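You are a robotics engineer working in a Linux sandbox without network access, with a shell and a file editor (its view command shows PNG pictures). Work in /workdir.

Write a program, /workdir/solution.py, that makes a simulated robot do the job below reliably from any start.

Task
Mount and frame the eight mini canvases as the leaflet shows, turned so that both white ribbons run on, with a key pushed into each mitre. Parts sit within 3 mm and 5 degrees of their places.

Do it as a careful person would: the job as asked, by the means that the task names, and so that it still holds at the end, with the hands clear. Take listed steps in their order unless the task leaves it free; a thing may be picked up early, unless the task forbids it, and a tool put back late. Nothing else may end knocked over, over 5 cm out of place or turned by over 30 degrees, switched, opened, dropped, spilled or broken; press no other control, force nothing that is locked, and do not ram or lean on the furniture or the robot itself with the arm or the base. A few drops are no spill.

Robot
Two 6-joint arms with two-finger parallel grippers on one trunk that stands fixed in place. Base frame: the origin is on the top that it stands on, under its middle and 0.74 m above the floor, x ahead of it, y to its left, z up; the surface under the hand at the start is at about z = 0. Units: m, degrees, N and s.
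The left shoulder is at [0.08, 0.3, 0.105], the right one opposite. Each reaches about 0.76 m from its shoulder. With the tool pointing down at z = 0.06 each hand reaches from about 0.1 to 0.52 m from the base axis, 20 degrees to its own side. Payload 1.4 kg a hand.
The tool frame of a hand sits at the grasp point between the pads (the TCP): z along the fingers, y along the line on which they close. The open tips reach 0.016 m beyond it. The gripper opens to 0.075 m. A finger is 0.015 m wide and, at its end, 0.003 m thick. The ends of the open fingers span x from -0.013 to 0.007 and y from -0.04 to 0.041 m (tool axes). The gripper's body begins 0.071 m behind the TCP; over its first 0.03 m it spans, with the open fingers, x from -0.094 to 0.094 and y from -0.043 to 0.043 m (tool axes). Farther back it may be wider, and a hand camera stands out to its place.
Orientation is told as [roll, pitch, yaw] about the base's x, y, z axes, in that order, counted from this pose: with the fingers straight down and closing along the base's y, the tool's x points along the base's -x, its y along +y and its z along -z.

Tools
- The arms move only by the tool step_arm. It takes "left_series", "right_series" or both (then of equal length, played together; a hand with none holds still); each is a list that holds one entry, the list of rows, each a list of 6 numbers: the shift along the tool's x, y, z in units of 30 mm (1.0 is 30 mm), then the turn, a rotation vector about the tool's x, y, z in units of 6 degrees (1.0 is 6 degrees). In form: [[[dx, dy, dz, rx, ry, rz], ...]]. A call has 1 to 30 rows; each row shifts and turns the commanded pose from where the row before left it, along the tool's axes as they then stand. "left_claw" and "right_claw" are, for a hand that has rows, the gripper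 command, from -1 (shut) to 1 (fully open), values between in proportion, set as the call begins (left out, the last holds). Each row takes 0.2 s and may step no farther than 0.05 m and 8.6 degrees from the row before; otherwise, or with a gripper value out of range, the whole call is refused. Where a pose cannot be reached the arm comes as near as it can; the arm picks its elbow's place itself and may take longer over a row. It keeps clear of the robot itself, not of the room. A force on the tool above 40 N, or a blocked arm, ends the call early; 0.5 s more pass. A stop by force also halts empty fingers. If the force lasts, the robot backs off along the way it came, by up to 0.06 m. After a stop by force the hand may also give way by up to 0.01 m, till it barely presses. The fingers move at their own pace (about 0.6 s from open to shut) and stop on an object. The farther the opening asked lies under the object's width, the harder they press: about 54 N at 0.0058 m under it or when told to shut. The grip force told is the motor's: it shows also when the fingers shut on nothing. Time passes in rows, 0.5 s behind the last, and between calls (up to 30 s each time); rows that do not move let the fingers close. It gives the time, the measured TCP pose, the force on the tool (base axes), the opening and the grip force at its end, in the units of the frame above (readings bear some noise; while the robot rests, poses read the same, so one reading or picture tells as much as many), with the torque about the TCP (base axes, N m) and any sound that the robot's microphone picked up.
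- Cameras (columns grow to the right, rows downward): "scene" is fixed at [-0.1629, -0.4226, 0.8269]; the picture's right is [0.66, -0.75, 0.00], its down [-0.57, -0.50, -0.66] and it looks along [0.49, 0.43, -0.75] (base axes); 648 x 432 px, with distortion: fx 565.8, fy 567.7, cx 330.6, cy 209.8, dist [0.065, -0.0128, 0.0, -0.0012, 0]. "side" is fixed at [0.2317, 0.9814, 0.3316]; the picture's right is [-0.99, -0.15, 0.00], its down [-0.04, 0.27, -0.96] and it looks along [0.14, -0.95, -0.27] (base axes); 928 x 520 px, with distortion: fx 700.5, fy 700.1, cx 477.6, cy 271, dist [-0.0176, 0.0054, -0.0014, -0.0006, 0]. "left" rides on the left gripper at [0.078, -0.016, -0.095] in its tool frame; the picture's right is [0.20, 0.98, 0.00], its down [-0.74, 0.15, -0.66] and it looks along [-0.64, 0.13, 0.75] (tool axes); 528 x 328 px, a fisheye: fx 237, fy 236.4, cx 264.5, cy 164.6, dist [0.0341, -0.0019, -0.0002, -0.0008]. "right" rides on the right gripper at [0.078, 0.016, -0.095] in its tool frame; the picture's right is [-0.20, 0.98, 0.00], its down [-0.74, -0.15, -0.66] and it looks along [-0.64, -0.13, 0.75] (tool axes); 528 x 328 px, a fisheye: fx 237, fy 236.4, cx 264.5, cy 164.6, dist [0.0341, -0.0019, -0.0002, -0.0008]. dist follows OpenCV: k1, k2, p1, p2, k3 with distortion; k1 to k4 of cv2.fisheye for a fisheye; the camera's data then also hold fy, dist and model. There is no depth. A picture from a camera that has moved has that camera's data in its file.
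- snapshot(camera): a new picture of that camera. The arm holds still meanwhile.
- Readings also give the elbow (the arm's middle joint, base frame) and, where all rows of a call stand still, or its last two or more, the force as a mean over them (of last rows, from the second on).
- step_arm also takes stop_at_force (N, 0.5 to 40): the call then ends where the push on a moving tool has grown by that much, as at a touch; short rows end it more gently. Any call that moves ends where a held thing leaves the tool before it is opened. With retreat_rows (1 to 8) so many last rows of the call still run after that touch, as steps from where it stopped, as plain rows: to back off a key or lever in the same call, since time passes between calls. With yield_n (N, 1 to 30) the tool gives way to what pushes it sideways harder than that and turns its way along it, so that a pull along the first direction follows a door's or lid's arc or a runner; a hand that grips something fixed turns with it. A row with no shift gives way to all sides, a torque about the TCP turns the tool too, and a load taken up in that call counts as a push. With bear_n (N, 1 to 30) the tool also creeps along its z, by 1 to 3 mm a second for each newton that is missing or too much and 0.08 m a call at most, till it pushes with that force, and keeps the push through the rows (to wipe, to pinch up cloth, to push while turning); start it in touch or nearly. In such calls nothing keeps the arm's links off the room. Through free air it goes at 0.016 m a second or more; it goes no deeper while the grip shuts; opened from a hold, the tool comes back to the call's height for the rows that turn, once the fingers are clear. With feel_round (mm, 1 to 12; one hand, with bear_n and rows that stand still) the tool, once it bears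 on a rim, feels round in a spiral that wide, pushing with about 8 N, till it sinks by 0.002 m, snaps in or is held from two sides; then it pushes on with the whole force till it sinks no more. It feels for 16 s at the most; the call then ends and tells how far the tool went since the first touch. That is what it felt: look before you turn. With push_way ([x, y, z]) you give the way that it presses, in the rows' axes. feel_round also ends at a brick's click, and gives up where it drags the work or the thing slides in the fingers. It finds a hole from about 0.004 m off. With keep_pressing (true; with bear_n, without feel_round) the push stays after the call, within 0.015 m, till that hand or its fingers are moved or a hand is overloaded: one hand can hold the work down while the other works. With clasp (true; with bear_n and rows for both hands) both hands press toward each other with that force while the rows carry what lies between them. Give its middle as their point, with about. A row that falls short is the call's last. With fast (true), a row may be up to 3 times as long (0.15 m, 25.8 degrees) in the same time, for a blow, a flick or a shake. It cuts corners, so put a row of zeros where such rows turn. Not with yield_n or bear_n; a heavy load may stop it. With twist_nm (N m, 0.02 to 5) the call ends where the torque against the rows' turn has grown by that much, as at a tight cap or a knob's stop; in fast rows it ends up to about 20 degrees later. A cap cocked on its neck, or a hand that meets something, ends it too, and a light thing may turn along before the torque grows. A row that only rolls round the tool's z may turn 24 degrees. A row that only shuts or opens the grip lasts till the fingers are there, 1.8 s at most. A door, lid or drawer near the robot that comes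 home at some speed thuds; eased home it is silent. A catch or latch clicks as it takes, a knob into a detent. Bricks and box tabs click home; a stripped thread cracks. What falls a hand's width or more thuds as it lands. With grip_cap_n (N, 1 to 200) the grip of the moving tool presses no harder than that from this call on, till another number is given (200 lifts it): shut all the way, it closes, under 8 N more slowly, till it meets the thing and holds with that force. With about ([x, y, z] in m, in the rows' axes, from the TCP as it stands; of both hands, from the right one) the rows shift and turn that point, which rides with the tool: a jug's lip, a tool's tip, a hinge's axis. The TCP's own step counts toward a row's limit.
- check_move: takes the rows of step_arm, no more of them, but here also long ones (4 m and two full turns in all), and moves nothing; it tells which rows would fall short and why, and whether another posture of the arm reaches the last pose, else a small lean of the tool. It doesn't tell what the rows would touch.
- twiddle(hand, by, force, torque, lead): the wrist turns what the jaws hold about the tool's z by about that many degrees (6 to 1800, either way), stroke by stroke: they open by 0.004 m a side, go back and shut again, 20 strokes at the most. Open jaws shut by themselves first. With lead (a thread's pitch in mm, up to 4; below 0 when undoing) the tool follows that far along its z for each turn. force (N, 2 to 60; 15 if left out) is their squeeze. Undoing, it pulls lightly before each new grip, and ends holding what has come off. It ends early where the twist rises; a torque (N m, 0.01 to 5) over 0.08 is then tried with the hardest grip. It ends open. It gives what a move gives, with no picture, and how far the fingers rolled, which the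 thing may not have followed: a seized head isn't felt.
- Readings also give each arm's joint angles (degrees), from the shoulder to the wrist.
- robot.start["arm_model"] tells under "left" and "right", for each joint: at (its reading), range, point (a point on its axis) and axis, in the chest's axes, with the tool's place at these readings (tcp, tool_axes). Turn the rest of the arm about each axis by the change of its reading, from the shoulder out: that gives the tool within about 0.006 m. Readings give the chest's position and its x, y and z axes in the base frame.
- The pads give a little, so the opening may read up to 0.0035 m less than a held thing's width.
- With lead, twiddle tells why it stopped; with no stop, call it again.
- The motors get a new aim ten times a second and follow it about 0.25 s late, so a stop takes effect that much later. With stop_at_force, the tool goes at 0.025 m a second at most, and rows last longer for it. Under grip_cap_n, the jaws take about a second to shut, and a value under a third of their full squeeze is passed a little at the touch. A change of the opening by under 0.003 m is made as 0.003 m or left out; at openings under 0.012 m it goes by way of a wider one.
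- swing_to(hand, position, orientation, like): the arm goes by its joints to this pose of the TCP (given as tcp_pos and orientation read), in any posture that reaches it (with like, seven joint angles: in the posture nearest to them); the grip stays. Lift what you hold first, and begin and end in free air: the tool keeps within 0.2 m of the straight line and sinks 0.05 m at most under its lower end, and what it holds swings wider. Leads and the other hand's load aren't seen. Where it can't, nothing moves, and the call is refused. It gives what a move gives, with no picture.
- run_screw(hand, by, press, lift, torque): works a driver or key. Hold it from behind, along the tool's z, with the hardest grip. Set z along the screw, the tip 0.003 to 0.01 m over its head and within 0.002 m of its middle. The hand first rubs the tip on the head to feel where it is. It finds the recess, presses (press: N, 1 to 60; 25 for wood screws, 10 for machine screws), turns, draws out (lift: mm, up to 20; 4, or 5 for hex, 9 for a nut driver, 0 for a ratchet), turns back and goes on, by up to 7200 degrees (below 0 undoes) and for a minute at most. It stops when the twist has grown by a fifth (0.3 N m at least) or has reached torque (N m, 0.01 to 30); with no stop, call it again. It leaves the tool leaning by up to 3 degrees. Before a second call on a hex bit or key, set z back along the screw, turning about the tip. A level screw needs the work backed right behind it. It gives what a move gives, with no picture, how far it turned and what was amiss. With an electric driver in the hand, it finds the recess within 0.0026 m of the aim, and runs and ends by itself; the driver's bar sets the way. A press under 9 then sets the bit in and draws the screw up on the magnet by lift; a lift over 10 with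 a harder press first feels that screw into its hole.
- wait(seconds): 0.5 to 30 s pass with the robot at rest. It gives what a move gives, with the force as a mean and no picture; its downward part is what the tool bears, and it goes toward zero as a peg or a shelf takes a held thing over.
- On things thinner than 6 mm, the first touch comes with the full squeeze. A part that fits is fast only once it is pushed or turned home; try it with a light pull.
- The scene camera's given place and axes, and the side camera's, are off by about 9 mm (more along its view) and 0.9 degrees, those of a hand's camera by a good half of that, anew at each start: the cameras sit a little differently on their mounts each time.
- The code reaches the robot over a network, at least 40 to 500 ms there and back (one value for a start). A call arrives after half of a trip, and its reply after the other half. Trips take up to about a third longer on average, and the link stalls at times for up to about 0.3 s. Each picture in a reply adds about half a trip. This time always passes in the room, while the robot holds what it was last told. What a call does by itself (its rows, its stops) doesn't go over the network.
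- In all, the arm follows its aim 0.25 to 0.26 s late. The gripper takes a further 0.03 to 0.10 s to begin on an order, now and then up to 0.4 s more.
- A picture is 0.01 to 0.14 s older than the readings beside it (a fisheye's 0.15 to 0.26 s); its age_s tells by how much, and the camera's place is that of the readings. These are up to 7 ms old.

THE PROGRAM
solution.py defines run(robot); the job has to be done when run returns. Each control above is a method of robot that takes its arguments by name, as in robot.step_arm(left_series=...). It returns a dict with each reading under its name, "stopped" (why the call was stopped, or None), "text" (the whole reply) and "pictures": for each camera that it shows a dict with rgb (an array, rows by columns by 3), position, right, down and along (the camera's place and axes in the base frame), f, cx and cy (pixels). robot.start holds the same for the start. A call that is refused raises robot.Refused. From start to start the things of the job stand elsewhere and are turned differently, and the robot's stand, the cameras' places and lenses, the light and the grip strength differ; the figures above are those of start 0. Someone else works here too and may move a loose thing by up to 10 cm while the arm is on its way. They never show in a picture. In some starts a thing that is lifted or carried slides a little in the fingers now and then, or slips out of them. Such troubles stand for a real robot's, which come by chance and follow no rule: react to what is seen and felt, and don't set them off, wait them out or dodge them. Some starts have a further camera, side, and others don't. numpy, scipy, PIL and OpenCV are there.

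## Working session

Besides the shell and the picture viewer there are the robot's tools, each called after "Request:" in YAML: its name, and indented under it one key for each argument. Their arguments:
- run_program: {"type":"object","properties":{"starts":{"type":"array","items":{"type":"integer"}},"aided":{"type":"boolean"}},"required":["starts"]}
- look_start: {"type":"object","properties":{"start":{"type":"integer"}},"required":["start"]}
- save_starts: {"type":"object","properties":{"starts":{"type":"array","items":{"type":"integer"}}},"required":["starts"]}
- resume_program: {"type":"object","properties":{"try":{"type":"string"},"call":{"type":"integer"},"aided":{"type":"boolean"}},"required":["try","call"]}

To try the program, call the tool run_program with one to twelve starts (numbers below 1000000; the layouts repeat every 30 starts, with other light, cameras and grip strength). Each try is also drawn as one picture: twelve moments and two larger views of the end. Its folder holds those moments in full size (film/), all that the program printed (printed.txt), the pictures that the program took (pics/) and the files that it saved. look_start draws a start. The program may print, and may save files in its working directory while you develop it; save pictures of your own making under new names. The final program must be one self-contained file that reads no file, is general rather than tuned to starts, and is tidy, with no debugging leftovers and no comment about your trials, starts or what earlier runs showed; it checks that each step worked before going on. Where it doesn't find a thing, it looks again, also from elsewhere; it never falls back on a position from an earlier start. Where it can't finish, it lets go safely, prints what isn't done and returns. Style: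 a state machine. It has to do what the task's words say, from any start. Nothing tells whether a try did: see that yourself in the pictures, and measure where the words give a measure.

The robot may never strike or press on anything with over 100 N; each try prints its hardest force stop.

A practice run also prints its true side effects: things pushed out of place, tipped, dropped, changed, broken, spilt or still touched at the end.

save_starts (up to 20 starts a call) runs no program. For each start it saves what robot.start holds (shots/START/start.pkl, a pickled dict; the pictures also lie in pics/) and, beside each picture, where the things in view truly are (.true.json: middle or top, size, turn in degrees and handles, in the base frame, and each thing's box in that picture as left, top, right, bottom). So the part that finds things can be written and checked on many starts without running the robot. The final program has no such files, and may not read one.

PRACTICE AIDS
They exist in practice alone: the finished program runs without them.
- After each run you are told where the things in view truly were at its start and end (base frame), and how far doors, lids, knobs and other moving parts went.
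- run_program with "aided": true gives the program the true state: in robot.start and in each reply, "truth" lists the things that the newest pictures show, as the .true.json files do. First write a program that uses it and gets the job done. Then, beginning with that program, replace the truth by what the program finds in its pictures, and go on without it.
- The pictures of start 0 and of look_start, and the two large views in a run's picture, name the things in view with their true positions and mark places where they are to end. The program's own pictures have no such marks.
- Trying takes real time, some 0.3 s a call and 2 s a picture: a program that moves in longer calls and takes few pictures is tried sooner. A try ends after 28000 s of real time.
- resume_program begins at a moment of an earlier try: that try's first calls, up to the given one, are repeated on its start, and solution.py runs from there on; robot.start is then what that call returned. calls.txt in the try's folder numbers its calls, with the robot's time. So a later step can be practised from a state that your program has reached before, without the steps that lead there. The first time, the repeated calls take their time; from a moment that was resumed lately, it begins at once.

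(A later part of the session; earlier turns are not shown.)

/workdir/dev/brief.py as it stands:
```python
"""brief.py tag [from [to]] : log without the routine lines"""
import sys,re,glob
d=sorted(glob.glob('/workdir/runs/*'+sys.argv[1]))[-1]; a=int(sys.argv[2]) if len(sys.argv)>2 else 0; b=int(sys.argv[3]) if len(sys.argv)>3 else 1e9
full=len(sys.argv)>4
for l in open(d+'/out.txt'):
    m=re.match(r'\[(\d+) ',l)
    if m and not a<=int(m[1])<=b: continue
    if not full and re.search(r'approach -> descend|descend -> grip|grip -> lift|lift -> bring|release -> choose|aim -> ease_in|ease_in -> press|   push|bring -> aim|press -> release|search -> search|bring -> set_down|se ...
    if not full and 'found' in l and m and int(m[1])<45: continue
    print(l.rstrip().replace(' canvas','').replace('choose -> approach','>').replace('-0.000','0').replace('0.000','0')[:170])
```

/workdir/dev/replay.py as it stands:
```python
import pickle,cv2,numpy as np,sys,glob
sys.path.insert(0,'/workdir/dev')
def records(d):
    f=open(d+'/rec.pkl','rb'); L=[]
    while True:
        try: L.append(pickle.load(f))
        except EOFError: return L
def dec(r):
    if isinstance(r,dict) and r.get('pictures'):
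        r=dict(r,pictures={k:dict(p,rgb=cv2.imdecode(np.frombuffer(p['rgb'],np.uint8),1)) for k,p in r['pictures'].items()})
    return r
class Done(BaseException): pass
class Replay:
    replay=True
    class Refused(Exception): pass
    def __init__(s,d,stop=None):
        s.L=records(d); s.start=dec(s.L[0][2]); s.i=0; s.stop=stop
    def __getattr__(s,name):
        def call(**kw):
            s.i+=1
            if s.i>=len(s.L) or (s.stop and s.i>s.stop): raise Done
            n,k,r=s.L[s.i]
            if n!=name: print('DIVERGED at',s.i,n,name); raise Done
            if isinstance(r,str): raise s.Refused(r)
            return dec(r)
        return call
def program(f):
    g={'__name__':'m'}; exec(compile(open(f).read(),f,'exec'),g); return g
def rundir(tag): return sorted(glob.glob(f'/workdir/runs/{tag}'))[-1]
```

Request:
run_program:
  starts: [120,124,129,130,132,135,141,145,149,143,144,133]

```text
start 120: the program ran to its end; ended at 865 s after 536 calls; force stops 0; side effects: none; picture: runs/024_start120/film.png
truly, at the start (base frame, m): long frame bar middle [0.466, 0.063, 0.01], turned -87.0 degrees; long frame bar middle [0.517, 0.075, 0.01], turned 90.0 degrees; short frame bar middle [0.299, 0.274, 0.01], turned 179.0 degrees; short frame bar middle [0.347, -0.147, 0.01], turned 11.0 degrees; bow-tie key middle [0.135, 0.239, 0.009], turned 74.0 degrees; bow-tie key middle [0.315, -0.219, 0.009], turned 162.0 degrees; bow-tie key middle [0.341, 0.359, 0.009], turned -68.0 degrees; bow-tie key middle [0.389, -0.239, 0.009], turned -100.0 degrees; purple mini canvas middle [0.103, -0.103, 0.008], turned -1.0 degrees; blue mini canvas middle [0.509, 0.438, 0.008], turned 137.0 degrees; teal mini canvas middle [0.501, -0.318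, 0.008], turned 8.0 degrees; green mini canvas middle [0.106, 0.154, 0.008], turned -177.0 degrees; pink mini canvas middle [0.418, 0.377, 0.008], turned 86.0 degrees; red mini canvas middle [0.14, -0.215, 0.008], turned -164.0 degrees; orange mini canvas middle [0.262, 0.376, 0.008], turned 166.0 degrees; yellow mini canvas middle [0.153, 0.035, 0.008], turned 5.0 degrees
truly, at the end (base frame, m): long frame bar middle [0.403, 0.075, 0.024], turned -90.0 degrees; long frame bar middle [0.237, 0.075, 0.024], turned 90.0 degrees; short frame bar middle [0.32, -0.073, 0.024], turned 180.0 degrees; short frame bar middle [0.32, 0.222, 0.024], turned 0.0 degrees; bow-tie key middle [0.4, 0.219, 0.033], turned -45.0 degrees; bow-tie key middle [0.24, -0.07, 0.033], turned 135.0 degrees; bow-tie key middle [0.24, 0.219, 0.033], turned -134.0 degrees; bow-tie key middle [0.4, -0.07, 0.033], turned 45.0 degrees; purple mini canvas middle [0.352, 0.173, 0.03], turned -90.0 degrees; blue mini canvas middle [0.352, 0.108, 0.03], turned -90.0 degrees; teal mini canvas middle [0.352, 0.043, 0.03], turned -90.0 degrees; green mini canvas middle [0.352, -0.023, 0.03], turned -90.0 degrees; pink mini canvas middle [0.287, 0.172, 0.03], turned -90.0 degrees; red mini canvas middle [0.288, 0.107, 0.03], turned -91.0 degrees; orange mini canvas middle [0.287, 0.043, 0.03], turned -90.0 degrees; yellow mini canvas middle [0.287, -0.023, 0.03], turned -90.0 degrees
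All canvases, bars and keys are in place.

start 124: the program ran to its end; ended at 840 s after 539 calls; force stops 0; side effects: none; picture: runs/024_start124/film.png
truly, at the start (base frame, m): long frame bar middle [0.46, -0.007, 0.01], turned -90.0 degrees; long frame bar middle [0.506, 0.115, 0.01], turned 89.0 degrees; short frame bar middle [0.249, 0.29, 0.01], turned -5.0 degrees; short frame bar middle [0.33, -0.154, 0.01], turned -164.0 degrees; bow-tie key middle [0.255, 0.359, 0.009], turned -131.0 degrees; bow-tie key middle [0.048, -0.084, 0.009], turned 132.0 degrees; bow-tie key middle [0.381, 0.291, 0.009], turned -74.0 degrees; bow-tie key middle [0.574, -0.263, 0.009], turned -152.0 degrees; purple mini canvas middle [0.299, -0.255, 0.008], turned 169.0 degrees; blue mini canvas middle [0.56, 0.415, 0.008], turned 148.0 degrees; teal mini canvas middle [0.47, -0.224, 0.008], turned 78.0 degrees; green mini canvas middle [0.109, 0.078, 0.008], turned 35.0 degrees; pink mini canvas middle [0.445, 0.342, 0.008], turned 120.0 degrees; red mini canvas middle [0.272, -0.339, 0.008], turned -73.0 degrees; orange mini canvas middle [0.131, 0.425, 0.008], turned -86.0 degrees; yellow mini canvas middle [0.142, -0.078, 0.008], turned 107.0 degrees
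truly, at the end (base frame, m): long frame bar middle [0.237, 0.075, 0.024], turned 90.0 degrees; long frame bar middle [0.402, 0.075, 0.024], turned -90.0 degrees; short frame bar middle [0.319, 0.223, 0.024], turned 0.0 degrees; short frame bar middle [0.32, -0.073, 0.024], turned 180.0 degrees; bow-tie key middle [0.239, 0.22, 0.033], turned -135.0 degrees; bow-tie key middle [0.241, -0.069, 0.033], turned 135.0 degrees; bow-tie key middle [0.399, 0.219, 0.033], turned -45.0 degrees; bow-tie key middle [0.399, -0.07, 0.033], turned 45.0 degrees; purple mini canvas middle [0.352, 0.172, 0.03], turned -89.0 degrees; blue mini canvas middle [0.352, 0.108, 0.03], turned -90.0 degrees; teal mini canvas middle [0.352, 0.043, 0.03], turned -90.0 degrees; green mini canvas middle [0.352, -0.023, 0.03], turned -90.0 degrees; pink mini canvas middle [0.287, 0.173, 0.03], turned -90.0 degrees; red mini canvas middle [0.287, 0.107, 0.03], turned -90.0 degrees; orange mini canvas middle [0.287, 0.042, 0.03], turned -90.0 degrees; yellow mini canvas middle [0.287, -0.022, 0.03], turned -90.0 degrees
All canvases, bars and keys are in place.

start 129: the program ran to its end; ended at 766 s after 514 calls; force stops 0; side effects: none; picture: runs/024_start129/film.png
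truly, at the start (base frame, m): long frame bar middle [0.471, -0.08, 0.01], turned -91.0 degrees; long frame bar middle [0.519, -0.012, 0.01], turned 90.0 degrees; short frame bar middle [0.307, 0.184, 0.01], turned 0.0 degrees; short frame bar middle [0.252, -0.332, 0.01], turned 68.0 degrees; bow-tie key middle [0.444, 0.164, 0.009], turned 112.0 degrees; bow-tie key middle [0.375, -0.302, 0.009], turned 128.0 degrees; bow-tie key middle [0.563, 0.343, 0.009], turned -94.0 degrees; bow-tie key middle [0.427, -0.328, 0.009], turned -88.0 degrees; purple mini canvas middle [0.112, -0.159, 0.008], turned 172.0 degrees; blue mini canvas middle [0.346, 0.251, 0.008], turned -71.0 degrees; teal mini canvas middle [0.605, -0.366, 0.008], turned -154.0 degrees; green mini canvas middle [0.134, 0.092, 0.008], turned 111.0 degrees; pink mini canvas middle [0.489, 0.237, 0.008], turned -2.0 degrees; red mini canvas middle [0.344, -0.393, 0.008], turned 171.0 degrees; orange mini canvas middle [0.219, 0.273, 0.008], turned -131.0 degrees; yellow mini canvas middle [0.145, -0.053, 0.008], turned 43.0 degrees
truly, at the end (base frame, m): long frame bar middle [0.402, -0.025, 0.024], turned -90.0 degrees; long frame bar middle [0.237, -0.025, 0.024], turned 90.0 degrees; short frame bar middle [0.32, 0.123, 0.024], turned 0.0 degrees; short frame bar middle [0.32, -0.173, 0.024], turned -180.0 degrees; bow-tie key middle [0.24, 0.12, 0.033], turned 45.0 degrees; bow-tie key middle [0.24, -0.169, 0.033], turned 135.0 degrees; bow-tie key middle [0.399, 0.119, 0.033], turned -46.0 degrees; bow-tie key middle [0.399, -0.169, 0.033], turned -135.0 degrees; purple mini canvas middle [0.353, 0.073, 0.03], turned -90.0 degrees; blue mini canvas middle [0.352, 0.008, 0.03], turned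 -90.0 degrees; teal mini canvas middle [0.353, -0.057, 0.03], turned -90.0 degrees; green mini canvas middle [0.352, -0.123, 0.03], turned -90.0 degrees; pink mini canvas middle [0.287, 0.072, 0.03], turned -90.0 degrees; red mini canvas middle [0.287, 0.008, 0.03], turned -90.0 degrees; orange mini canvas middle [0.288, -0.058, 0.03], turned -90.0 degrees; yellow mini canvas middle [0.288, -0.122, 0.03], turned -90.0 degrees
All canvases, bars and keys are in place.

start 130: the program ran to its end; ended at 802 s after 507 calls; force stops 0; side effects: none; picture: runs/024_start130/film.png
truly, at the start (base frame, m): long frame bar middle [0.471, -0.022, 0.01], turned -92.0 degrees; long frame bar middle [0.517, -0.025, 0.01], turned 90.0 degrees; short frame bar middle [0.338, 0.203, 0.01], turned 1.0 degrees; short frame bar middle [0.417, -0.342, 0.01], turned 86.0 degrees; bow-tie key middle [0.515, 0.291, 0.009], turned 151.0 degrees; bow-tie key middle [0.531, -0.346, 0.009], turned 163.0 degrees; bow-tie key middle [0.153, 0.146, 0.009], turned 114.0 degrees; bow-tie key middle [0.304, -0.374, 0.009], turned 77.0 degrees; purple mini canvas middle [0.29, -0.254, 0.008], turned -100.0 degrees; blue mini canvas middle [0.452, 0.268, 0.008], turned 175.0 degrees; teal mini canvas middle [0.486, -0.241, 0.008], turned -9.0 degrees; green mini canvas middle [0.067, 0.144, 0.008], turned -119.0 degrees; pink mini canvas middle [0.496, 0.192, 0.008], turned 73.0 degrees; red mini canvas middle [0.246, -0.419, 0.008], turned 107.0 degrees; orange mini canvas middle [0.187, 0.219, 0.008], turned 150.0 degrees; yellow mini canvas middle [0.109, -0.027, 0.008], turned -132.0 degrees
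truly, at the end (base frame, m): long frame bar middle [0.403, -0.025, 0.024], turned -90.0 degrees; long frame bar middle [0.237, -0.025, 0.024], turned 90.0 degrees; short frame bar middle [0.32, 0.123, 0.024], turned 0.0 degrees; short frame bar middle [0.32, -0.172, 0.024], turned 180.0 degrees; bow-tie key middle [0.399, 0.12, 0.033], turned 135.0 degrees; bow-tie key middle [0.399, -0.17, 0.033], turned 44.0 degrees; bow-tie key middle [0.24, 0.119, 0.033], turned 45.0 degrees; bow-tie key middle [0.24, -0.169, 0.033], turned 134.0 degrees; purple mini canvas middle [0.352, 0.072, 0.03], turned -90.0 degrees; blue mini canvas middle [0.352, 0.008, 0.03], turned -90.0 degrees; teal mini canvas middle [0.352, -0.057, 0.03], turned -90.0 degrees; green mini canvas middle [0.352, -0.123, 0.03], turned -90.0 degrees; pink mini canvas middle [0.287, 0.073, 0.03], turned -90.0 degrees; red mini canvas middle [0.287, 0.007, 0.03], turned -90.0 degrees; orange mini canvas middle [0.287, -0.057, 0.03], turned -90.0 degrees; yellow mini canvas middle [0.287, -0.122, 0.03], turned -90.0 degrees
All canvases, bars and keys are in place.

start 132: the program ran to its end; ended at 871 s after 555 calls; force stops 0; side effects: none; picture: runs/024_start132/film.png
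truly, at the start (base frame, m): long frame bar middle [0.466, -0.074, 0.01], turned -87.0 degrees; long frame bar middle [0.517, 0.025, 0.01], turned 90.0 degrees; short frame bar middle [0.331, 0.228, 0.01], turned 0.0 degrees; short frame bar middle [0.332, -0.19, 0.01], turned -179.0 degrees; bow-tie key middle [0.367, 0.341, 0.009], turned -12.0 degrees; bow-tie key middle [0.302, -0.288, 0.009], turned 117.0 degrees; bow-tie key middle [0.432, 0.297, 0.009], turned -46.0 degrees; bow-tie key middle [0.403, -0.238, 0.009], turned 169.0 degrees; purple mini canvas middle [0.435, -0.307, 0.008], turned 157.0 degrees; blue mini canvas middle [0.239, 0.291, 0.008], turned -13.0 degrees; teal mini canvas middle [0.569, -0.304, 0.008], turned 17.0 degrees; green mini canvas middle [0.132, 0.192, 0.008], turned -136.0 degrees; pink mini canvas middle [0.511, 0.304, 0.008], turned -170.0 degrees; red mini canvas middle [0.137, -0.097, 0.008], turned -116.0 degrees; orange mini canvas middle [0.485, 0.403, 0.008], turned 110.0 degrees; yellow mini canvas middle [0.165, -0.178, 0.008], turned 100.0 degrees
truly, at the end (base frame, m): long frame bar middle [0.237, 0.025, 0.024], turned 90.0 degrees; long frame bar middle [0.402, 0.025, 0.024], turned -90.0 degrees; short frame bar middle [0.32, 0.173, 0.024], turned 0.0 degrees; short frame bar middle [0.32, -0.123, 0.024], turned 180.0 degrees; bow-tie key middle [0.24, 0.169, 0.033], turned 45.0 degrees; bow-tie key middle [0.24, -0.119, 0.033], turned 135.0 degrees; bow-tie key middle [0.399, 0.17, 0.033], turned -45.0 degrees; bow-tie key middle [0.4, -0.12, 0.033], turned 45.0 degrees; purple mini canvas middle [0.352, 0.123, 0.03], turned -90.0 degrees; blue mini canvas middle [0.352, 0.058, 0.03], turned -90.0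 degrees; teal mini canvas middle [0.352, -0.008, 0.03], turned -90.0 degrees; green mini canvas middle [0.352, -0.073, 0.03], turned -90.0 degrees; pink mini canvas middle [0.287, 0.123, 0.03], turned -90.0 degrees; red mini canvas middle [0.287, 0.058, 0.03], turned -90.0 degrees; orange mini canvas middle [0.288, -0.007, 0.03], turned -90.0 degrees; yellow mini canvas middle [0.287, -0.073, 0.03], turned -90.0 degrees
All canvases, bars and keys are in place.

start 135: the program ran to its end; ended at 939 s after 573 calls; force stops 0; side effects: none; picture: runs/024_start135/film.png
truly, at the start (base frame, m): long frame bar middle [0.458, -0.018, 0.01], turned -89.0 degrees; long frame bar middle [0.509, 0.014, 0.01], turned 88.0 degrees; short frame bar middle [0.376, 0.234, 0.01], turned -8.0 degrees; short frame bar middle [0.308, -0.244, 0.01], turned 11.0 degrees; bow-tie key middle [0.69, 0.265, 0.009], turned 158.0 degrees; bow-tie key middle [0.324, -0.424, 0.009], turned -111.0 degrees; bow-tie key middle [0.249, 0.218, 0.009], turned -176.0 degrees; bow-tie key middle [0.407, -0.447, 0.009], turned -120.0 degrees; purple mini canvas middle [0.228, -0.393, 0.008], turned 82.0 degrees; blue mini canvas middle [0.583, 0.266, 0.008], turned -54.0 degrees; teal mini canvas middle [0.495, -0.334, 0.008], turned 114.0 degrees; green mini canvas middle [0.144, 0.119, 0.008], turned -63.0 degrees; pink mini canvas middle [0.495, 0.341, 0.008], turned 135.0 degrees; red mini canvas middle [0.388, -0.339, 0.008], turned 63.0 degrees; orange mini canvas middle [0.171, 0.35, 0.008], turned -78.0 degrees; yellow mini canvas middle [0.155, -0.205, 0.008], turned 71.0 degrees
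truly, at the end (base frame, m): long frame bar middle [0.403, -0.025, 0.024], turned -90.0 degrees; long frame bar middle [0.237, -0.025, 0.024], turned 90.0 degrees; short frame bar middle [0.32, 0.123, 0.024], turned 0.0 degrees; short frame bar middle [0.32, -0.173, 0.024], turned -180.0 degrees; bow-tie key middle [0.4, 0.12, 0.033], turned -45.0 degrees; bow-tie key middle [0.24, -0.17, 0.033], turned -45.0 degrees; bow-tie key middle [0.24, 0.119, 0.033], turned -135.0 degrees; bow-tie key middle [0.399, -0.169, 0.033], turned 45.0 degrees; purple mini canvas middle [0.352, 0.072, 0.03], turned -90.0 degrees; blue mini canvas middle [0.352, 0.007, 0.03], turned -90.0 degrees; teal mini canvas middle [0.353, -0.058, 0.03], turned -90.0 degrees; green mini canvas middle [0.352, -0.123, 0.03], turned -90.0 degrees; pink mini canvas middle [0.287, 0.072, 0.03], turned -90.0 degrees; red mini canvas middle [0.287, 0.007, 0.03], turned -90.0 degrees; orange mini canvas middle [0.288, -0.057, 0.03], turned -90.0 degrees; yellow mini canvas middle [0.287, -0.123, 0.03], turned -90.0 degrees
All canvases, bars and keys are in place.

start 141: the program ran to its end; ended at 1103 s after 702 calls; force stops 0; side effects: none; picture: runs/024_start141/film.png
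truly, at the start (base frame, m): long frame bar middle [0.465, 0.075, 0.01], turned -90.0 degrees; long frame bar middle [0.514, 0.051, 0.01], turned 89.0 degrees; short frame bar middle [0.147, 0.06, 0.01], turned -110.0 degrees; short frame bar middle [0.348, -0.142, 0.01], turned 178.0 degrees; bow-tie key middle [0.396, 0.361, 0.009], turned 122.0 degrees; bow-tie key middle [0.455, -0.2, 0.009], turned -136.0 degrees; bow-tie key middle [0.608, -0.212, 0.009], turned 124.0 degrees; purple mini canvas middle [0.145, -0.206, 0.008], turned -101.0 degrees; blue mini canvas middle [0.316, 0.357, 0.008], turned -13.0 degrees; teal mini canvas middle [0.438, -0.369, 0.008], turned 99.0 degrees; green mini canvas middle [0.211, 0.353, 0.008], turned -9.0 degrees; pink mini canvas middle [0.502, 0.377, 0.008], turned -118.0 degrees; red mini canvas middle [0.295, -0.215, 0.008], turned -145.0 degrees; orange mini canvas middle [0.404, 0.284, 0.008], turned 28.0 degrees; yellow mini canvas middle [0.427, -0.268, 0.008], turned 68.0 degrees; knurled nut middle [0.405, 0.448, 0.02], turned -90.0 degrees
truly, at the end (base frame, m): long frame bar middle [0.237, 0.075, 0.024], turned 90.0 degrees; long frame bar middle [0.403, 0.075, 0.024], turned -90.0 degrees; short frame bar middle [0.32, 0.222, 0.024], turned 0.0 degrees; short frame bar middle [0.32, -0.073, 0.024], turned 180.0 degrees; bow-tie key middle [0.399, 0.219, 0.033], turned 135.0 degrees; bow-tie key middle [0.24, -0.069, 0.033], turned -45.0 degrees; bow-tie key middle [0.24, 0.22, 0.033], turned 45.0 degrees; bow-tie key middle [0.399, -0.07, 0.033], turned -135.0 degrees; purple mini canvas middle [0.353, 0.173, 0.03], turned -90.0 degrees; blue mini canvas middle [0.352, 0.108, 0.03], turned -90.0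 degrees; teal mini canvas middle [0.352, 0.043, 0.03], turned -90.0 degrees; green mini canvas middle [0.353, -0.023, 0.03], turned -90.0 degrees; pink mini canvas middle [0.288, 0.172, 0.03], turned -90.0 degrees; red mini canvas middle [0.287, 0.107, 0.03], turned -90.0 degrees; orange mini canvas middle [0.287, 0.043, 0.03], turned -90.0 degrees; yellow mini canvas middle [0.287, -0.023, 0.03], turned -90.0 degrees
All canvases, bars and keys are in place.

start 145: the program ran to its end; ended at 2407 s after 1334 calls; force stops 0; side effects: none; picture: runs/024_start145/film.png
truly, at the start (base frame, m): long frame bar middle [0.471, 0.191, 0.01], turned -88.0 degrees; long frame bar middle [0.517, 0.175, 0.01], turned 90.0 degrees; short frame bar middle [0.362, 0.393, 0.01], turned -7.0 degrees; short frame bar middle [0.319, -0.044, 0.01], turned -180.0 degrees; bow-tie key middle [0.463, 0.582, 0.009], turned -82.0 degrees; bow-tie key middle [0.478, -0.035, 0.009], turned 106.0 degrees; bow-tie key middle [0.501, 0.542, 0.009], turned 57.0 degrees; bow-tie key middle [0.555, -0.148, 0.009], turned 122.0 degrees; purple mini canvas middle [0.146, -0.197, 0.008], turned -80.0 degrees; blue mini canvas middle [0.444, 0.47, 0.008], turned -63.0 degrees; teal mini canvas middle [0.27, -0.105, 0.008], turned -2.0 degrees; green mini canvas middle [0.144, 0.242, 0.008], turned -11.0 degrees; pink mini canvas middle [0.263, 0.48, 0.008], turned -89.0 degrees; red mini canvas middle [0.106, -0.007, 0.008], turned -57.0 degrees; orange mini canvas middle [0.577, 0.449, 0.008], turned 78.0 degrees; yellow mini canvas middle [0.278, -0.222, 0.008], turned -29.0 degrees
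truly, at the end (base frame, m): long frame bar middle [0.237, 0.174, 0.024], turned -90.0 degrees; long frame bar middle [0.402, 0.175, 0.024], turned -90.0 degrees; short frame bar middle [0.13, 0.571, 0.01], turned 61.0 degrees; short frame bar middle [0.271, 0.407, 0.01], turned 17.0 degrees; bow-tie key middle [0.463, 0.582, 0.009], turned -82.0 degrees; bow-tie key middle [0.478, -0.035, 0.009], turned 106.0 degrees; bow-tie key middle [0.501, 0.542, 0.009], turned 57.0 degrees; bow-tie key middle [0.555, -0.148, 0.009], turned 122.0 degrees; purple mini canvas middle [0.352, 0.273, 0.03], turned -90.0 degrees; blue mini canvas middle [0.352, 0.207, 0.03], turned -90.0 degrees; teal mini canvas middle [0.352, 0.142, 0.03], turned -90.0 degrees; green mini canvas middle [0.352, 0.078, 0.03], turned -90.0 degrees; pink mini canvas middle [0.286, 0.272, 0.03], turned -90.0 degrees; red mini canvas middle [0.287, 0.207, 0.03], turned -90.0 degrees; orange mini canvas middle [0.287, 0.143, 0.03], turned -90.0 degrees; yellow mini canvas middle [0.287, 0.078, 0.03], turned -90.0 degrees
Not done: short bar, short bar, key, key, key, key

start 149: the program ran to its end; ended at 843 s after 510 calls; force stops 0; side effects: none; picture: runs/024_start149/film.png
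truly, at the start (base frame, m): long frame bar middle [0.459, -0.395, 0.01], turned -89.0 degrees; long frame bar middle [0.509, -0.345, 0.01], turned 90.0 degrees; short frame bar middle [0.151, -0.216, 0.01], turned -83.0 degrees; short frame bar middle [0.107, -0.559, 0.01], turned -58.0 degrees; bow-tie key middle [0.457, -0.066, 0.009], turned 150.0 degrees; bow-tie key middle [0.563, -0.656, 0.009], turned 52.0 degrees; bow-tie key middle [0.598, -0.064, 0.009], turned -98.0 degrees; bow-tie key middle [0.205, -0.668, 0.009], turned -57.0 degrees; purple mini canvas middle [0.647, -0.652, 0.008], turned 85.0 degrees; blue mini canvas middle [0.472, -0.131, 0.008], turned 15.0 degrees; teal mini canvas middle [0.373, -0.541, 0.008], turned -119.0 degrees; green mini canvas middle [0.111, -0.065, 0.008], turned -73.0 degrees; pink mini canvas middle [0.486, 0.022, 0.008], turned 0.0 degrees; red mini canvas middle [0.282, -0.624, 0.008], turned 38.0 degrees; orange mini canvas middle [0.393, -0.035, 0.008], turned 108.0 degrees; yellow mini canvas middle [0.407, -0.665, 0.008], turned -45.0 degrees
truly, at the end (base frame, m): long frame bar middle [0.237, -0.326, 0.024], turned 90.0 degrees; long frame bar middle [0.403, -0.325, 0.024], turned -90.0 degrees; short frame bar middle [0.321, -0.473, 0.024], turned 180.0 degrees; short frame bar middle [0.32, -0.178, 0.024], turned 0.0 degrees; bow-tie key middle [0.399, -0.181, 0.033], turned 133.0 degrees; bow-tie key middle [0.4, -0.47, 0.033], turned 45.0 degrees; bow-tie key middle [0.241, -0.181, 0.033], turned -136.0 degrees; bow-tie key middle [0.241, -0.47, 0.033], turned 136.0 degrees; purple mini canvas middle [0.353, -0.227, 0.03], turned -90.0 degrees; blue mini canvas middle [0.353, -0.292, 0.03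], turned -90.0 degrees; teal mini canvas middle [0.352, -0.358, 0.03], turned -90.0 degrees; green mini canvas middle [0.352, -0.422, 0.03], turned -90.0 degrees; pink mini canvas middle [0.287, -0.228, 0.03], turned -90.0 degrees; red mini canvas middle [0.287, -0.293, 0.03], turned -90.0 degrees; orange mini canvas middle [0.288, -0.358, 0.03], turned -90.0 degrees; yellow mini canvas middle [0.288, -0.423, 0.03], turned -90.0 degrees
All canvases, bars and keys are in place.

start 143: the program ran to its end; ended at 913 s after 629 calls; force stops 0; side effects: none; picture: runs/024_start143/film.png
truly, at the start (base frame, m): long frame bar middle [0.425, 0.15, 0.01], turned -90.0 degrees; long frame bar middle [0.467, 0.125, 0.01], turned 90.0 degrees; short frame bar middle [0.259, 0.339, 0.01], turned 2.0 degrees; short frame bar middle [0.293, -0.1, 0.01], turned -178.0 degrees; bow-tie key middle [0.478, 0.388, 0.009], turned -107.0 degrees; bow-tie key middle [0.437, -0.12, 0.009], turned -162.0 degrees; bow-tie key middle [0.413, 0.536, 0.009], turned 137.0 degrees; bow-tie key middle [0.112, -0.019, 0.009], turned -63.0 degrees; purple mini canvas middle [0.289, -0.17, 0.008], turned 136.0 degrees; blue mini canvas middle [0.262, 0.408, 0.008], turned -144.0 degrees; teal mini canvas middle [0.537, -0.169, 0.008], turned -133.0 degrees; green mini canvas middle [0.143, 0.414, 0.008], turned 1.0 degrees; pink mini canvas middle [0.378, 0.413, 0.008], turned -135.0 degrees; red mini canvas middle [0.316, -0.282, 0.008], turned -95.0 degrees; orange mini canvas middle [-0.003, 0.199, 0.008], turned -3.0 degrees; yellow mini canvas middle [0.176, -0.234, 0.008], turned 109.0 degrees
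truly, at the end (base frame, m): long frame bar middle [0.353, 0.125, 0.024], turned -90.0 degrees; long frame bar middle [0.187, 0.125, 0.024], turned 90.0 degrees; short frame bar middle [0.27, 0.272, 0.024], turned 0.0 degrees; short frame bar middle [0.27, -0.023, 0.024], turned -180.0 degrees; bow-tie key middle [0.349, -0.02, 0.033], turned 45.0 degrees; bow-tie key middle [0.19, -0.02, 0.033], turned -45.0 degrees; bow-tie key middle [0.192, 0.268, 0.04], turned 47.0 degrees; bow-tie key middle [0.35, 0.269, 0.033], turned -45.0 degrees; purple mini canvas middle [0.302, 0.223, 0.03], turned -90.0 degrees; blue mini canvas middle [0.302, 0.157, 0.03], turned -90.0 degrees; teal mini canvas middle [0.302, 0.092, 0.03], turned -90.0 degrees; green mini canvas middle [0.302, 0.028, 0.03], turned -90.0 degrees; pink mini canvas middle [0.237, 0.222, 0.03], turned -90.0 degrees; red mini canvas middle [0.237, 0.157, 0.03], turned -90.0 degrees; orange mini canvas middle [0.237, 0.093, 0.03], turned -90.0 degrees; yellow mini canvas middle [0.237, 0.028, 0.03], turned -90.0 degrees
Not done: key

start 144: the program ran to its end; ended at 912 s after 558 calls; force stops 0; side effects: none; picture: runs/024_start144/film.png
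truly, at the start (base frame, m): long frame bar middle [0.472, 0.193, 0.01], turned -89.0 degrees; long frame bar middle [0.517, 0.175, 0.01], turned 90.0 degrees; short frame bar middle [0.316, 0.384, 0.01], turned 4.0 degrees; short frame bar middle [0.325, -0.064, 0.01], turned 177.0 degrees; bow-tie key middle [0.484, 0.393, 0.009], turned -165.0 degrees; bow-tie key middle [0.047, 0.126, 0.009], turned 102.0 degrees; bow-tie key middle [0.518, 0.44, 0.009], turned -64.0 degrees; bow-tie key middle [0.478, -0.033, 0.009], turned -51.0 degrees; purple mini canvas middle [0.298, -0.149, 0.008], turned 101.0 degrees; blue mini canvas middle [0.457, 0.461, 0.008], turned 153.0 degrees; teal mini canvas middle [0.476, -0.189, 0.008], turned 151.0 degrees; green mini canvas middle [0.144, 0.419, 0.008], turned -5.0 degrees; pink mini canvas middle [0.689, 0.476, 0.008], turned -151.0 degrees; red mini canvas middle [0.48, -0.095, 0.008], turned 157.0 degrees; orange mini canvas middle [0.367, 0.471, 0.008], turned -26.0 degrees; yellow mini canvas middle [0.171, -0.102, 0.008], turned -45.0 degrees
truly, at the end (base frame, m): long frame bar middle [0.237, 0.175, 0.024], turned 90.0 degrees; long frame bar middle [0.402, 0.175, 0.024], turned -90.0 degrees; short frame bar middle [0.32, 0.323, 0.024], turned 0.0 degrees; short frame bar middle [0.32, 0.027, 0.024], turned -180.0 degrees; bow-tie key middle [0.24, 0.32, 0.033], turned 45.0 degrees; bow-tie key middle [0.24, 0.03, 0.033], turned 135.0 degrees; bow-tie key middle [0.399, 0.031, 0.033], turned -135.0 degrees; bow-tie key middle [0.399, 0.319, 0.033], turned 135.0 degrees; purple mini canvas middle [0.353, 0.272, 0.03], turned -90.0 degrees; blue mini canvas middle [0.352, 0.207, 0.03], turned -90.0 degrees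; teal mini canvas middle [0.353, 0.143, 0.03], turned -90.0 degrees; green mini canvas middle [0.353, 0.078, 0.03], turned -90.0 degrees; pink mini canvas middle [0.288, 0.273, 0.03], turned -90.0 degrees; red mini canvas middle [0.288, 0.208, 0.03], turned -90.0 degrees; orange mini canvas middle [0.287, 0.143, 0.03], turned -90.0 degrees; yellow mini canvas middle [0.287, 0.077, 0.03], turned -90.0 degrees
All canvases, bars and keys are in place.

start 133: the program ran to its end; ended at 2247 s after 1347 calls; force stops 0; side effects: none; picture: runs/024_start133/film.png
truly, at the start (base frame, m): long frame bar middle [0.46, -0.104, 0.01], turned -87.0 degrees; long frame bar middle [0.516, -0.137, 0.01], turned 89.0 degrees; short frame bar middle [0.31, 0.081, 0.01], turned 0.0 degrees; short frame bar middle [0.425, -0.352, 0.01], turned 177.0 degrees; bow-tie key middle [0.38, 0.181, 0.009], turned 136.0 degrees; bow-tie key middle [0.317, -0.505, 0.009], turned 27.0 degrees; bow-tie key middle [0.644, 0.139, 0.009], turned -34.0 degrees; bow-tie key middle [0.334, -0.458, 0.009], turned -105.0 degrees; purple mini canvas middle [0.185, -0.338, 0.008], turned -81.0 degrees; blue mini canvas middle [0.495, 0.296, 0.008], turned 37.0 degrees; teal mini canvas middle [0.475, -0.471, 0.008], turned -128.0 degrees; green mini canvas middle [0.126, -0.017, 0.008], turned -93.0 degrees; pink mini canvas middle [0.513, 0.197, 0.008], turned 137.0 degrees; red mini canvas middle [0.188, -0.475, 0.008], turned 95.0 degrees; orange mini canvas middle [0.134, 0.172, 0.008], turned -81.0 degrees; yellow mini canvas middle [0.266, -0.423, 0.008], turned 138.0 degrees
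truly, at the end (base frame, m): long frame bar middle [0.403, -0.124, 0.024], turned -90.0 degrees; long frame bar middle [0.238, -0.124, 0.024], turned -90.0 degrees; short frame bar middle [0.25, 0.122, 0.01], turned 19.0 degrees; short frame bar middle [0.319, -0.274, 0.042], turned 179.0 degrees; bow-tie key middle [0.38, 0.181, 0.009], turned 136.0 degrees; bow-tie key middle [0.317, -0.505, 0.009], turned 27.0 degrees; bow-tie key middle [0.644, 0.139, 0.009], turned -34.0 degrees; bow-tie key middle [0.334, -0.458, 0.009], turned -105.0 degrees; purple mini canvas middle [0.352, -0.028, 0.03], turned -90.0 degrees; blue mini canvas middle [0.353, -0.093, 0.03], turned -90.0 degrees; teal mini canvas middle [0.352, -0.158, 0.03], turned -90.0 degrees; green mini canvas middle [0.352, -0.222, 0.03], turned -90.0 degrees; pink mini canvas middle [0.288, -0.027, 0.03], turned -90.0 degrees; red mini canvas middle [0.287, -0.093, 0.03], turned -90.0 degrees; orange mini canvas middle [0.288, -0.157, 0.03], turned -90.0 degrees; yellow mini canvas middle [0.287, -0.222, 0.03], turned -90.0 degrees
Not done: short bar, short bar, key, key, key, key
```

```bash
cd /workdir && for s in 145 133; do echo "== $s"; grep -n -E "long bar|!!" runs/024_start$s/out.txt | cut -c1-190 | head -40; done
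```

```text
== 145
21:[28 82s]    found long bar (0.517 0.174 -0.000 y90 t0) 
28:[35 103s]    found long bar (0.470 0.189 -0.000 y92 t0) 
144:[285 583s] choose -> approach long bar (0.471 0.189 0.000 y92 t1) left cost 0.03 pitch 0 seat (0.238 0.171 0.014 y90 t0) sb0 
149:[295 604s] bring -> aim long bar (0.237 0.175 0.054 y91 t0) left cost 0.00 pitch 1 seat (0.237 0.171 0.014 y90 t0) sb0 
155:[305 620s] choose -> approach long bar (0.517 0.173 0.000 y90 t0) left cost 1.48 pitch 10 seat (0.402 0.172 0.014 y-90 t0) sb0 
160:[322 653s] bring -> aim long bar (0.400 0.168 0.050 y-90 t1) left cost 0.52 pitch 10 seat (0.403 0.172 0.014 y-90 t0) sb0 
== 133
3:[10 22s]    found long bar (0.462 -0.106 -0.000 y-89 t0) 
25:[34 98s]    found long bar (0.515 -0.139 0.000 y-92 t0) 
147:[280 566s] choose -> approach long bar (0.459 -0.105 0.000 y-89 t1) right cost 0.14 pitch 0 seat (0.402 -0.125 0.014 y-91 t0) sb0 
152:[290 584s] bring -> aim long bar (0.400 -0.129 0.052 y-91 t1) right cost 0.02 pitch 1 seat (0.401 -0.125 0.014 y-91 t0) sb0 
158:[302 600s] choose -> approach long bar (0.515 -0.139 -0.000 y-93 t0) right cost 1.29 pitch 0 seat (0.236 -0.122 0.014 y89 t0) sb0 
163:[314 626s] bring -> aim long bar (0.236 -0.124 0.051 y89 t1) right cost 0.00 pitch 0 seat (0.237 -0.122 0.014 y89 t0) sb0 
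```

```bash
cd /workdir/dev && cat snap.py; ls ../runs/*/snap* | head -40; cat fv.py
```

```text
"""snap.py rundir... : replays a run with its own program; stores the whole scene before each picture is used (rundir/snaps.pkl)"""
from replay import *
import io,contextlib
def snaps(d):
    g=program(d+'/solution.py'); R=Replay(d); out={}; old=g['Scene'].snapshot; J=[]
    oi=g['Job'].__init__
    def init(s,r): oi(s,r); J.append(s)
    g['Job'].__init__=init
    def snap(self,arm):
        import inspect
        r=old(self,arm); st=[f.function for f in inspect.stack(0)[1:6] if f.function not in('f','<module>','run','_main')]
        A=lambda a:{k:np.copy(v) if isinstance(v,np.ndarray) else v for k,v in vars(a).items() if k not in('robot','belief','load')}
        j=J[0]
        out[R.i]=dict(stack=st,arm=arm.name,arms=[A(a) for a in self.arms],cov=self.belief.covariance.astype(np.float64).copy(),board=self.board.pose,leaf=self.leaflet_places,
            parts=[(p.pose,p.seat,p.holder and p.holder.name) for p in self.parts],rolls=[getattr(p,'roll',0) for p in self.parts],part=j.part and self.parts.index(j.part),grip=j.carry and j.carry.grip,seat=j.carry and j.carry.seat,misses=j.misses)
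        return r
    g['Scene'].snapshot=snap
    with contextlib.redirect_stdout(io.StringIO()):
        try: g['run'](R)
        except Done: pass
    pickle.dump(out,open(d+'/snaps.pkl','wb')); return out
class Moments:
    def __init__(s,g,tag):
        s.g=g; s.d=rundir(tag); s.L=records(s.d); s.S=pickle.load(open(s.d+'/snaps.pkl','rb'))
        class R: start=dec(s.L[0][2])
        if len(R.start['pictures'])<2: R.start=program(s.d+'/solution.py')['_START']
        s.R=R
    def at(s,c):
        g=s.g; st=s.S[c]; sc=g['Scene'](s.R); sc.belief.covariance=st['cov'].copy(); sc.board.pose=st['board']; sc.leaflet_places=st['leaf']
        arms={a.name:a for a in sc.arms}
        for a,v in zip(sc.arms,st['arms']): vars(a).update({k:np.copy(x) if isinstance(x,np.ndarray) else x for k,x in v.items()})
        for p,(T,seat,h) in zip(sc.parts,st['parts']):
            p.pose,p.seat,p.holder=T,seat,arms.get(h)
            if h: arms[h].load=p
        for p,r in zip(sc.parts,st.get('rolls',[])): p.lay(r)
        arm=arms[st['arm']]; pic=g['Picture'](list(dec(s.L[c][2])['pictures'].values())[0]); pic.pose=arm.camera()
        return sc,arm,pic,None if st['part'] is None else sc.parts[st['part']],st
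if __name__=='__main__':
    for t in sys.argv[1:]: print(t,len(snaps(rundir(t))))
../runs/016_start0/snaps.pkl
../runs/016_start13/snaps.pkl
../runs/016_start18/snaps.pkl
../runs/016_start29/snaps.pkl
../runs/016_start5/snaps.pkl
../runs/016_start9/snaps.pkl
../runs/018_start9/snaps.pkl
../runs/019_start61/snaps.pkl
../runs/019_start62/snaps.pkl
../runs/019_start63/snaps.pkl
../runs/019_start65/snaps.pkl
../runs/019_start67/snaps.pkl
../runs/019_start75/snaps.pkl
../runs/019_start76/snaps.pkl
../runs/019_start78/snaps.pkl
../runs/019_start84/snaps.pkl
../runs/019_start87/snaps.pkl
../runs/019_start89/snaps.pkl
../runs/020_start65/snaps.pkl
../runs/020_start73/snaps.pkl
../runs/020_start78/snaps.pkl
../runs/020_start84/snaps.pkl
../runs/022_start103/snaps.pkl
../runs/022_start108/snaps.pkl
../runs/022_start114/snaps.pkl
../runs/022_start71/snaps.pkl
../runs/022_start79/snaps.pkl
"""fv.py ncols scale w h tag:call[:partname]... : fit of the part in hand/at hand, cropped round it"""
from snap import *
from vis import *
g=load(); globals().update(g)
Ms={}; ims=[]; w,h=int(sys.argv[3]),int(sys.argv[4])
for a in sys.argv[5:]:
    tag,c,*nm=a.split(':'); c=int(c); M=Ms[tag]=Ms.get(tag) or Moments(g,tag)
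    while c not in M.S: c+=1
    sc,arm,pic,part,st=M.at(c)
    bodies=sc.nearby(arm) if nm==['all'] else [part]
    _,fit=sc.match(arm,pic,bodies); u=pic.pixels(apply(part.place(),[(0,0,.008)]))[0]
    x0,y0=max(0,int(u[0]-w/2)),max(0,int(u[1]-h/2))
    ims.append(draw(pic.rgb,[] if nm==['raw'] else dots(fit),float(sys.argv[2]),(x0,y0,x0+w,y0+h),text=a.split('_')[1]+' %.2f'%fit.shares[bodies.index(part)]))
tile(ims,int(sys.argv[1]),'/workdir/v/a.png')
```

```bash
cd /workdir/dev && python brief.py 024_start143 | tail -75 | cut -c1-190
```

```text
[46 125s] > blue (0.261 0.407 0 y-144 t0) left cost 0.00 pitch 0 seat (0.304 0.157 0.022 y-90 t0) sb0
[73 163s] > pink (0.377 0.413 0 y-135 t0) left cost 0.01 pitch 0 seat (0.238 0.221 0.022 y-90 t0) sb0
[76 168s]    LOST short bar False
[97 194s]    found short bar (0.215 0.368 0 y1 t0)
[97 194s] > teal (0.540 -0.167 -0.001 y-132 t0) right cost 0.68 pitch 20 seat (0.304 0.092 0.022 y-90 t0) sb0
[122 227s] > red (0.320 -0.283 0 y-94 t0) right cost 0.75 pitch 20 seat (0.239 0.156 0.022 y-90 t0) sb0
[144 257s] > green (0.143 0.412 0 y2 t0) left cost 0.76 pitch 0 seat (0.304 0.027 0.022 y-90 t0) sb0
[171 294s] > yellow (0.180 -0.236 0 y109 t0) right cost 0.90 pitch 20 seat (0.239 0.026 0.022 y-90 t0) sb0
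[197 332s] > purple (0.292 -0.171 0 y136 t0) right cost 0.94 pitch 0 STAGE (0.139 -0.088 0.003 y-14 t0) sb0
[211 360s] > purple (0.140 -0.087 0 y-14 t0) left cost 0.02 pitch 0 seat (0.303 0.222 0.022 y-90 t0) sb0
[232 392s] choose -> search
[234 395s]    found orange (-0.002 0.196 0 y-2 t0)
[234 395s] > orange (-0.002 0.196 0 y-2 t0) left cost 1.14 pitch 10 STAGE (0.095 0.539 0.003 y-18 t0) sb3
[249 440s] > orange (0.095 0.539 0 y-18 t0) left cost 0.08 pitch 0 seat (0.239 0.091 0.022 y-90 t0) sb3
[271 473s] choose -> inspect
[273 478s] inspect -> choose pu0.3/0.4 bl0.6/0.2 te0.3/0.4 gr0.6/0.2 pi0.6/0.4 re0.4/0.5 or0.6/0.2 ye0.5/0.6
[273 478s] > long bar (0.425 0.150 0 y-90 t0) left cost 0.02 pitch 0 seat (0.354 0.124 0.014 y-90 t0) sb0
[297 506s] > long bar (0.468 0.125 0 y90 t0) left cost 0.12 pitch 0 seat (0.189 0.123 0.014 y90 t0) sb0
[321 535s]    MOVED long bar (0.188 0.124 0.016 y91 t3)
[321 535s] choose -> inspect
[323 540s]    MOVED teal (0.302 0.092 0.020 y-89 t4)
[325 543s] inspect -> choose pu0.3/0.4 bl0.6/0.2 te0.5/0.3 gr0.7/0.3 pi0.6/0.3 re0.5/0.5 or0.5/0.3 ye0.4/0.3 lo1.0/2.8 lo0.6/0.3
[325 543s] > short bar (0.296 -0.101 0 y-178 t0) right cost 0.02 pitch 0 seat (0.272 -0.024 0.014 y-180 t0) sb0
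[352 578s] > short bar (0.215 0.368 0 y1 t0) left cost 0.17 pitch 10 seat (0.270 0.271 0.014 y0 t0) sb0
[379 612s] choose -> inspect
[381 615s] inspect -> choose pu0.3/0.4 bl0.7/0.2 te0.4/0.3 gr0.6/0.2 pi0.6/0.3 re0.5/0.5 or0.7/0.2 ye0.4/0.3 lo1.0/2.7 lo0.6/0.6 sh0.5/0.3 sh0.6/0.2
[381 615s] > key (0.114 -0.021 0 y118 t0) left cost 0.01 pitch 0 seat (0.350 0.269 0.028 y135 t0) sb0
[411 649s] > key (0.440 -0.120 0 y-161 t0) right cost 0.03 pitch 0 seat (0.193 -0.021 0.028 y-45 t0) sb0
[434 682s] > key (0.412 0.536 0 y137 t0) left cost 0.17 pitch 10 seat (0.191 0.267 0.028 y45 t0) sb0
[447 704s] !! aim Interrupted the arm fell short or lost its load
[449 705s] recover -> bring
[453 708s] !! aim Interrupted the arm fell short or lost its load
[455 710s] recover -> bring
[459 714s] !! aim Interrupted the arm fell short or lost its load
[461 715s] recover -> bring
[465 718s] !! aim Interrupted the arm fell short or lost its load
[467 720s] recover -> bring
[471 724s] !! aim Interrupted the arm fell short or lost its load
[473 725s] recover -> bring
[477 728s] !! aim Interrupted the arm fell short or lost its load
[479 730s] recover -> bring
[484 740s]    LOST key True
[485 740s]    found key (0.118 0.062 0 y-170 t0) fallen roll 0
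[485 740s] > key (0.477 0.388 0 y73 t0) left cost 0.17 pitch 10 seat (0.191 0.267 0.028 y45 t0) sb0
[499 761s] !! aim Interrupted the arm fell short or lost its load
[501 762s] recover -> bring
[505 766s] !! aim Interrupted the arm fell short or lost its load
[507 767s] recover -> bring
[511 770s] !! aim Interrupted the arm fell short or lost its load
[513 772s] recover -> bring
[517 776s] !! aim Interrupted the arm fell short or lost its load
[519 777s] recover -> bring
[523 781s] !! aim Interrupted the arm fell short or lost its load
[525 782s] recover -> bring
[529 786s] !! aim Interrupted the arm fell short or lost its load
[531 787s] recover -> bring
[536 798s]    LOST key True
[537 798s]    found key (0.137 -0.109 0 y2 t0) fallen roll 0
[537 798s] > key (0.118 0.062 0 y-170 t0) left cost 0.37 pitch 10 seat (0.191 0.267 0.028 y-135 t0) sb6
[549 815s] !! aim Interrupted the arm fell short or lost its load
[551 817s] recover -> bring
[555 820s] !! aim Interrupted the arm fell short or lost its load
[557 822s] recover -> bring
[561 825s] !! aim Interrupted the arm fell short or lost its load
[563 827s] recover -> bring
[567 830s] !! aim Interrupted the arm fell short or lost its load
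[569 832s] recover -> bring
[573 835s] !! aim Interrupted the arm fell short or lost its load
[575 837s] recover -> bring
[579 841s] !! aim Interrupted the arm fell short or lost its load
[584 845s]    LOST key True
[585 848s] recover -> search
[590 863s]    found key (0.195 0.269 0.025 y-135 t1) fallen roll 0
[590 863s] > key (0.136 -0.109 0 y2 t0) right cost 0.39 pitch 10 seat (0.352 -0.020 0.028 y-135 t0) sb6
[628 908s] choose -> None
```

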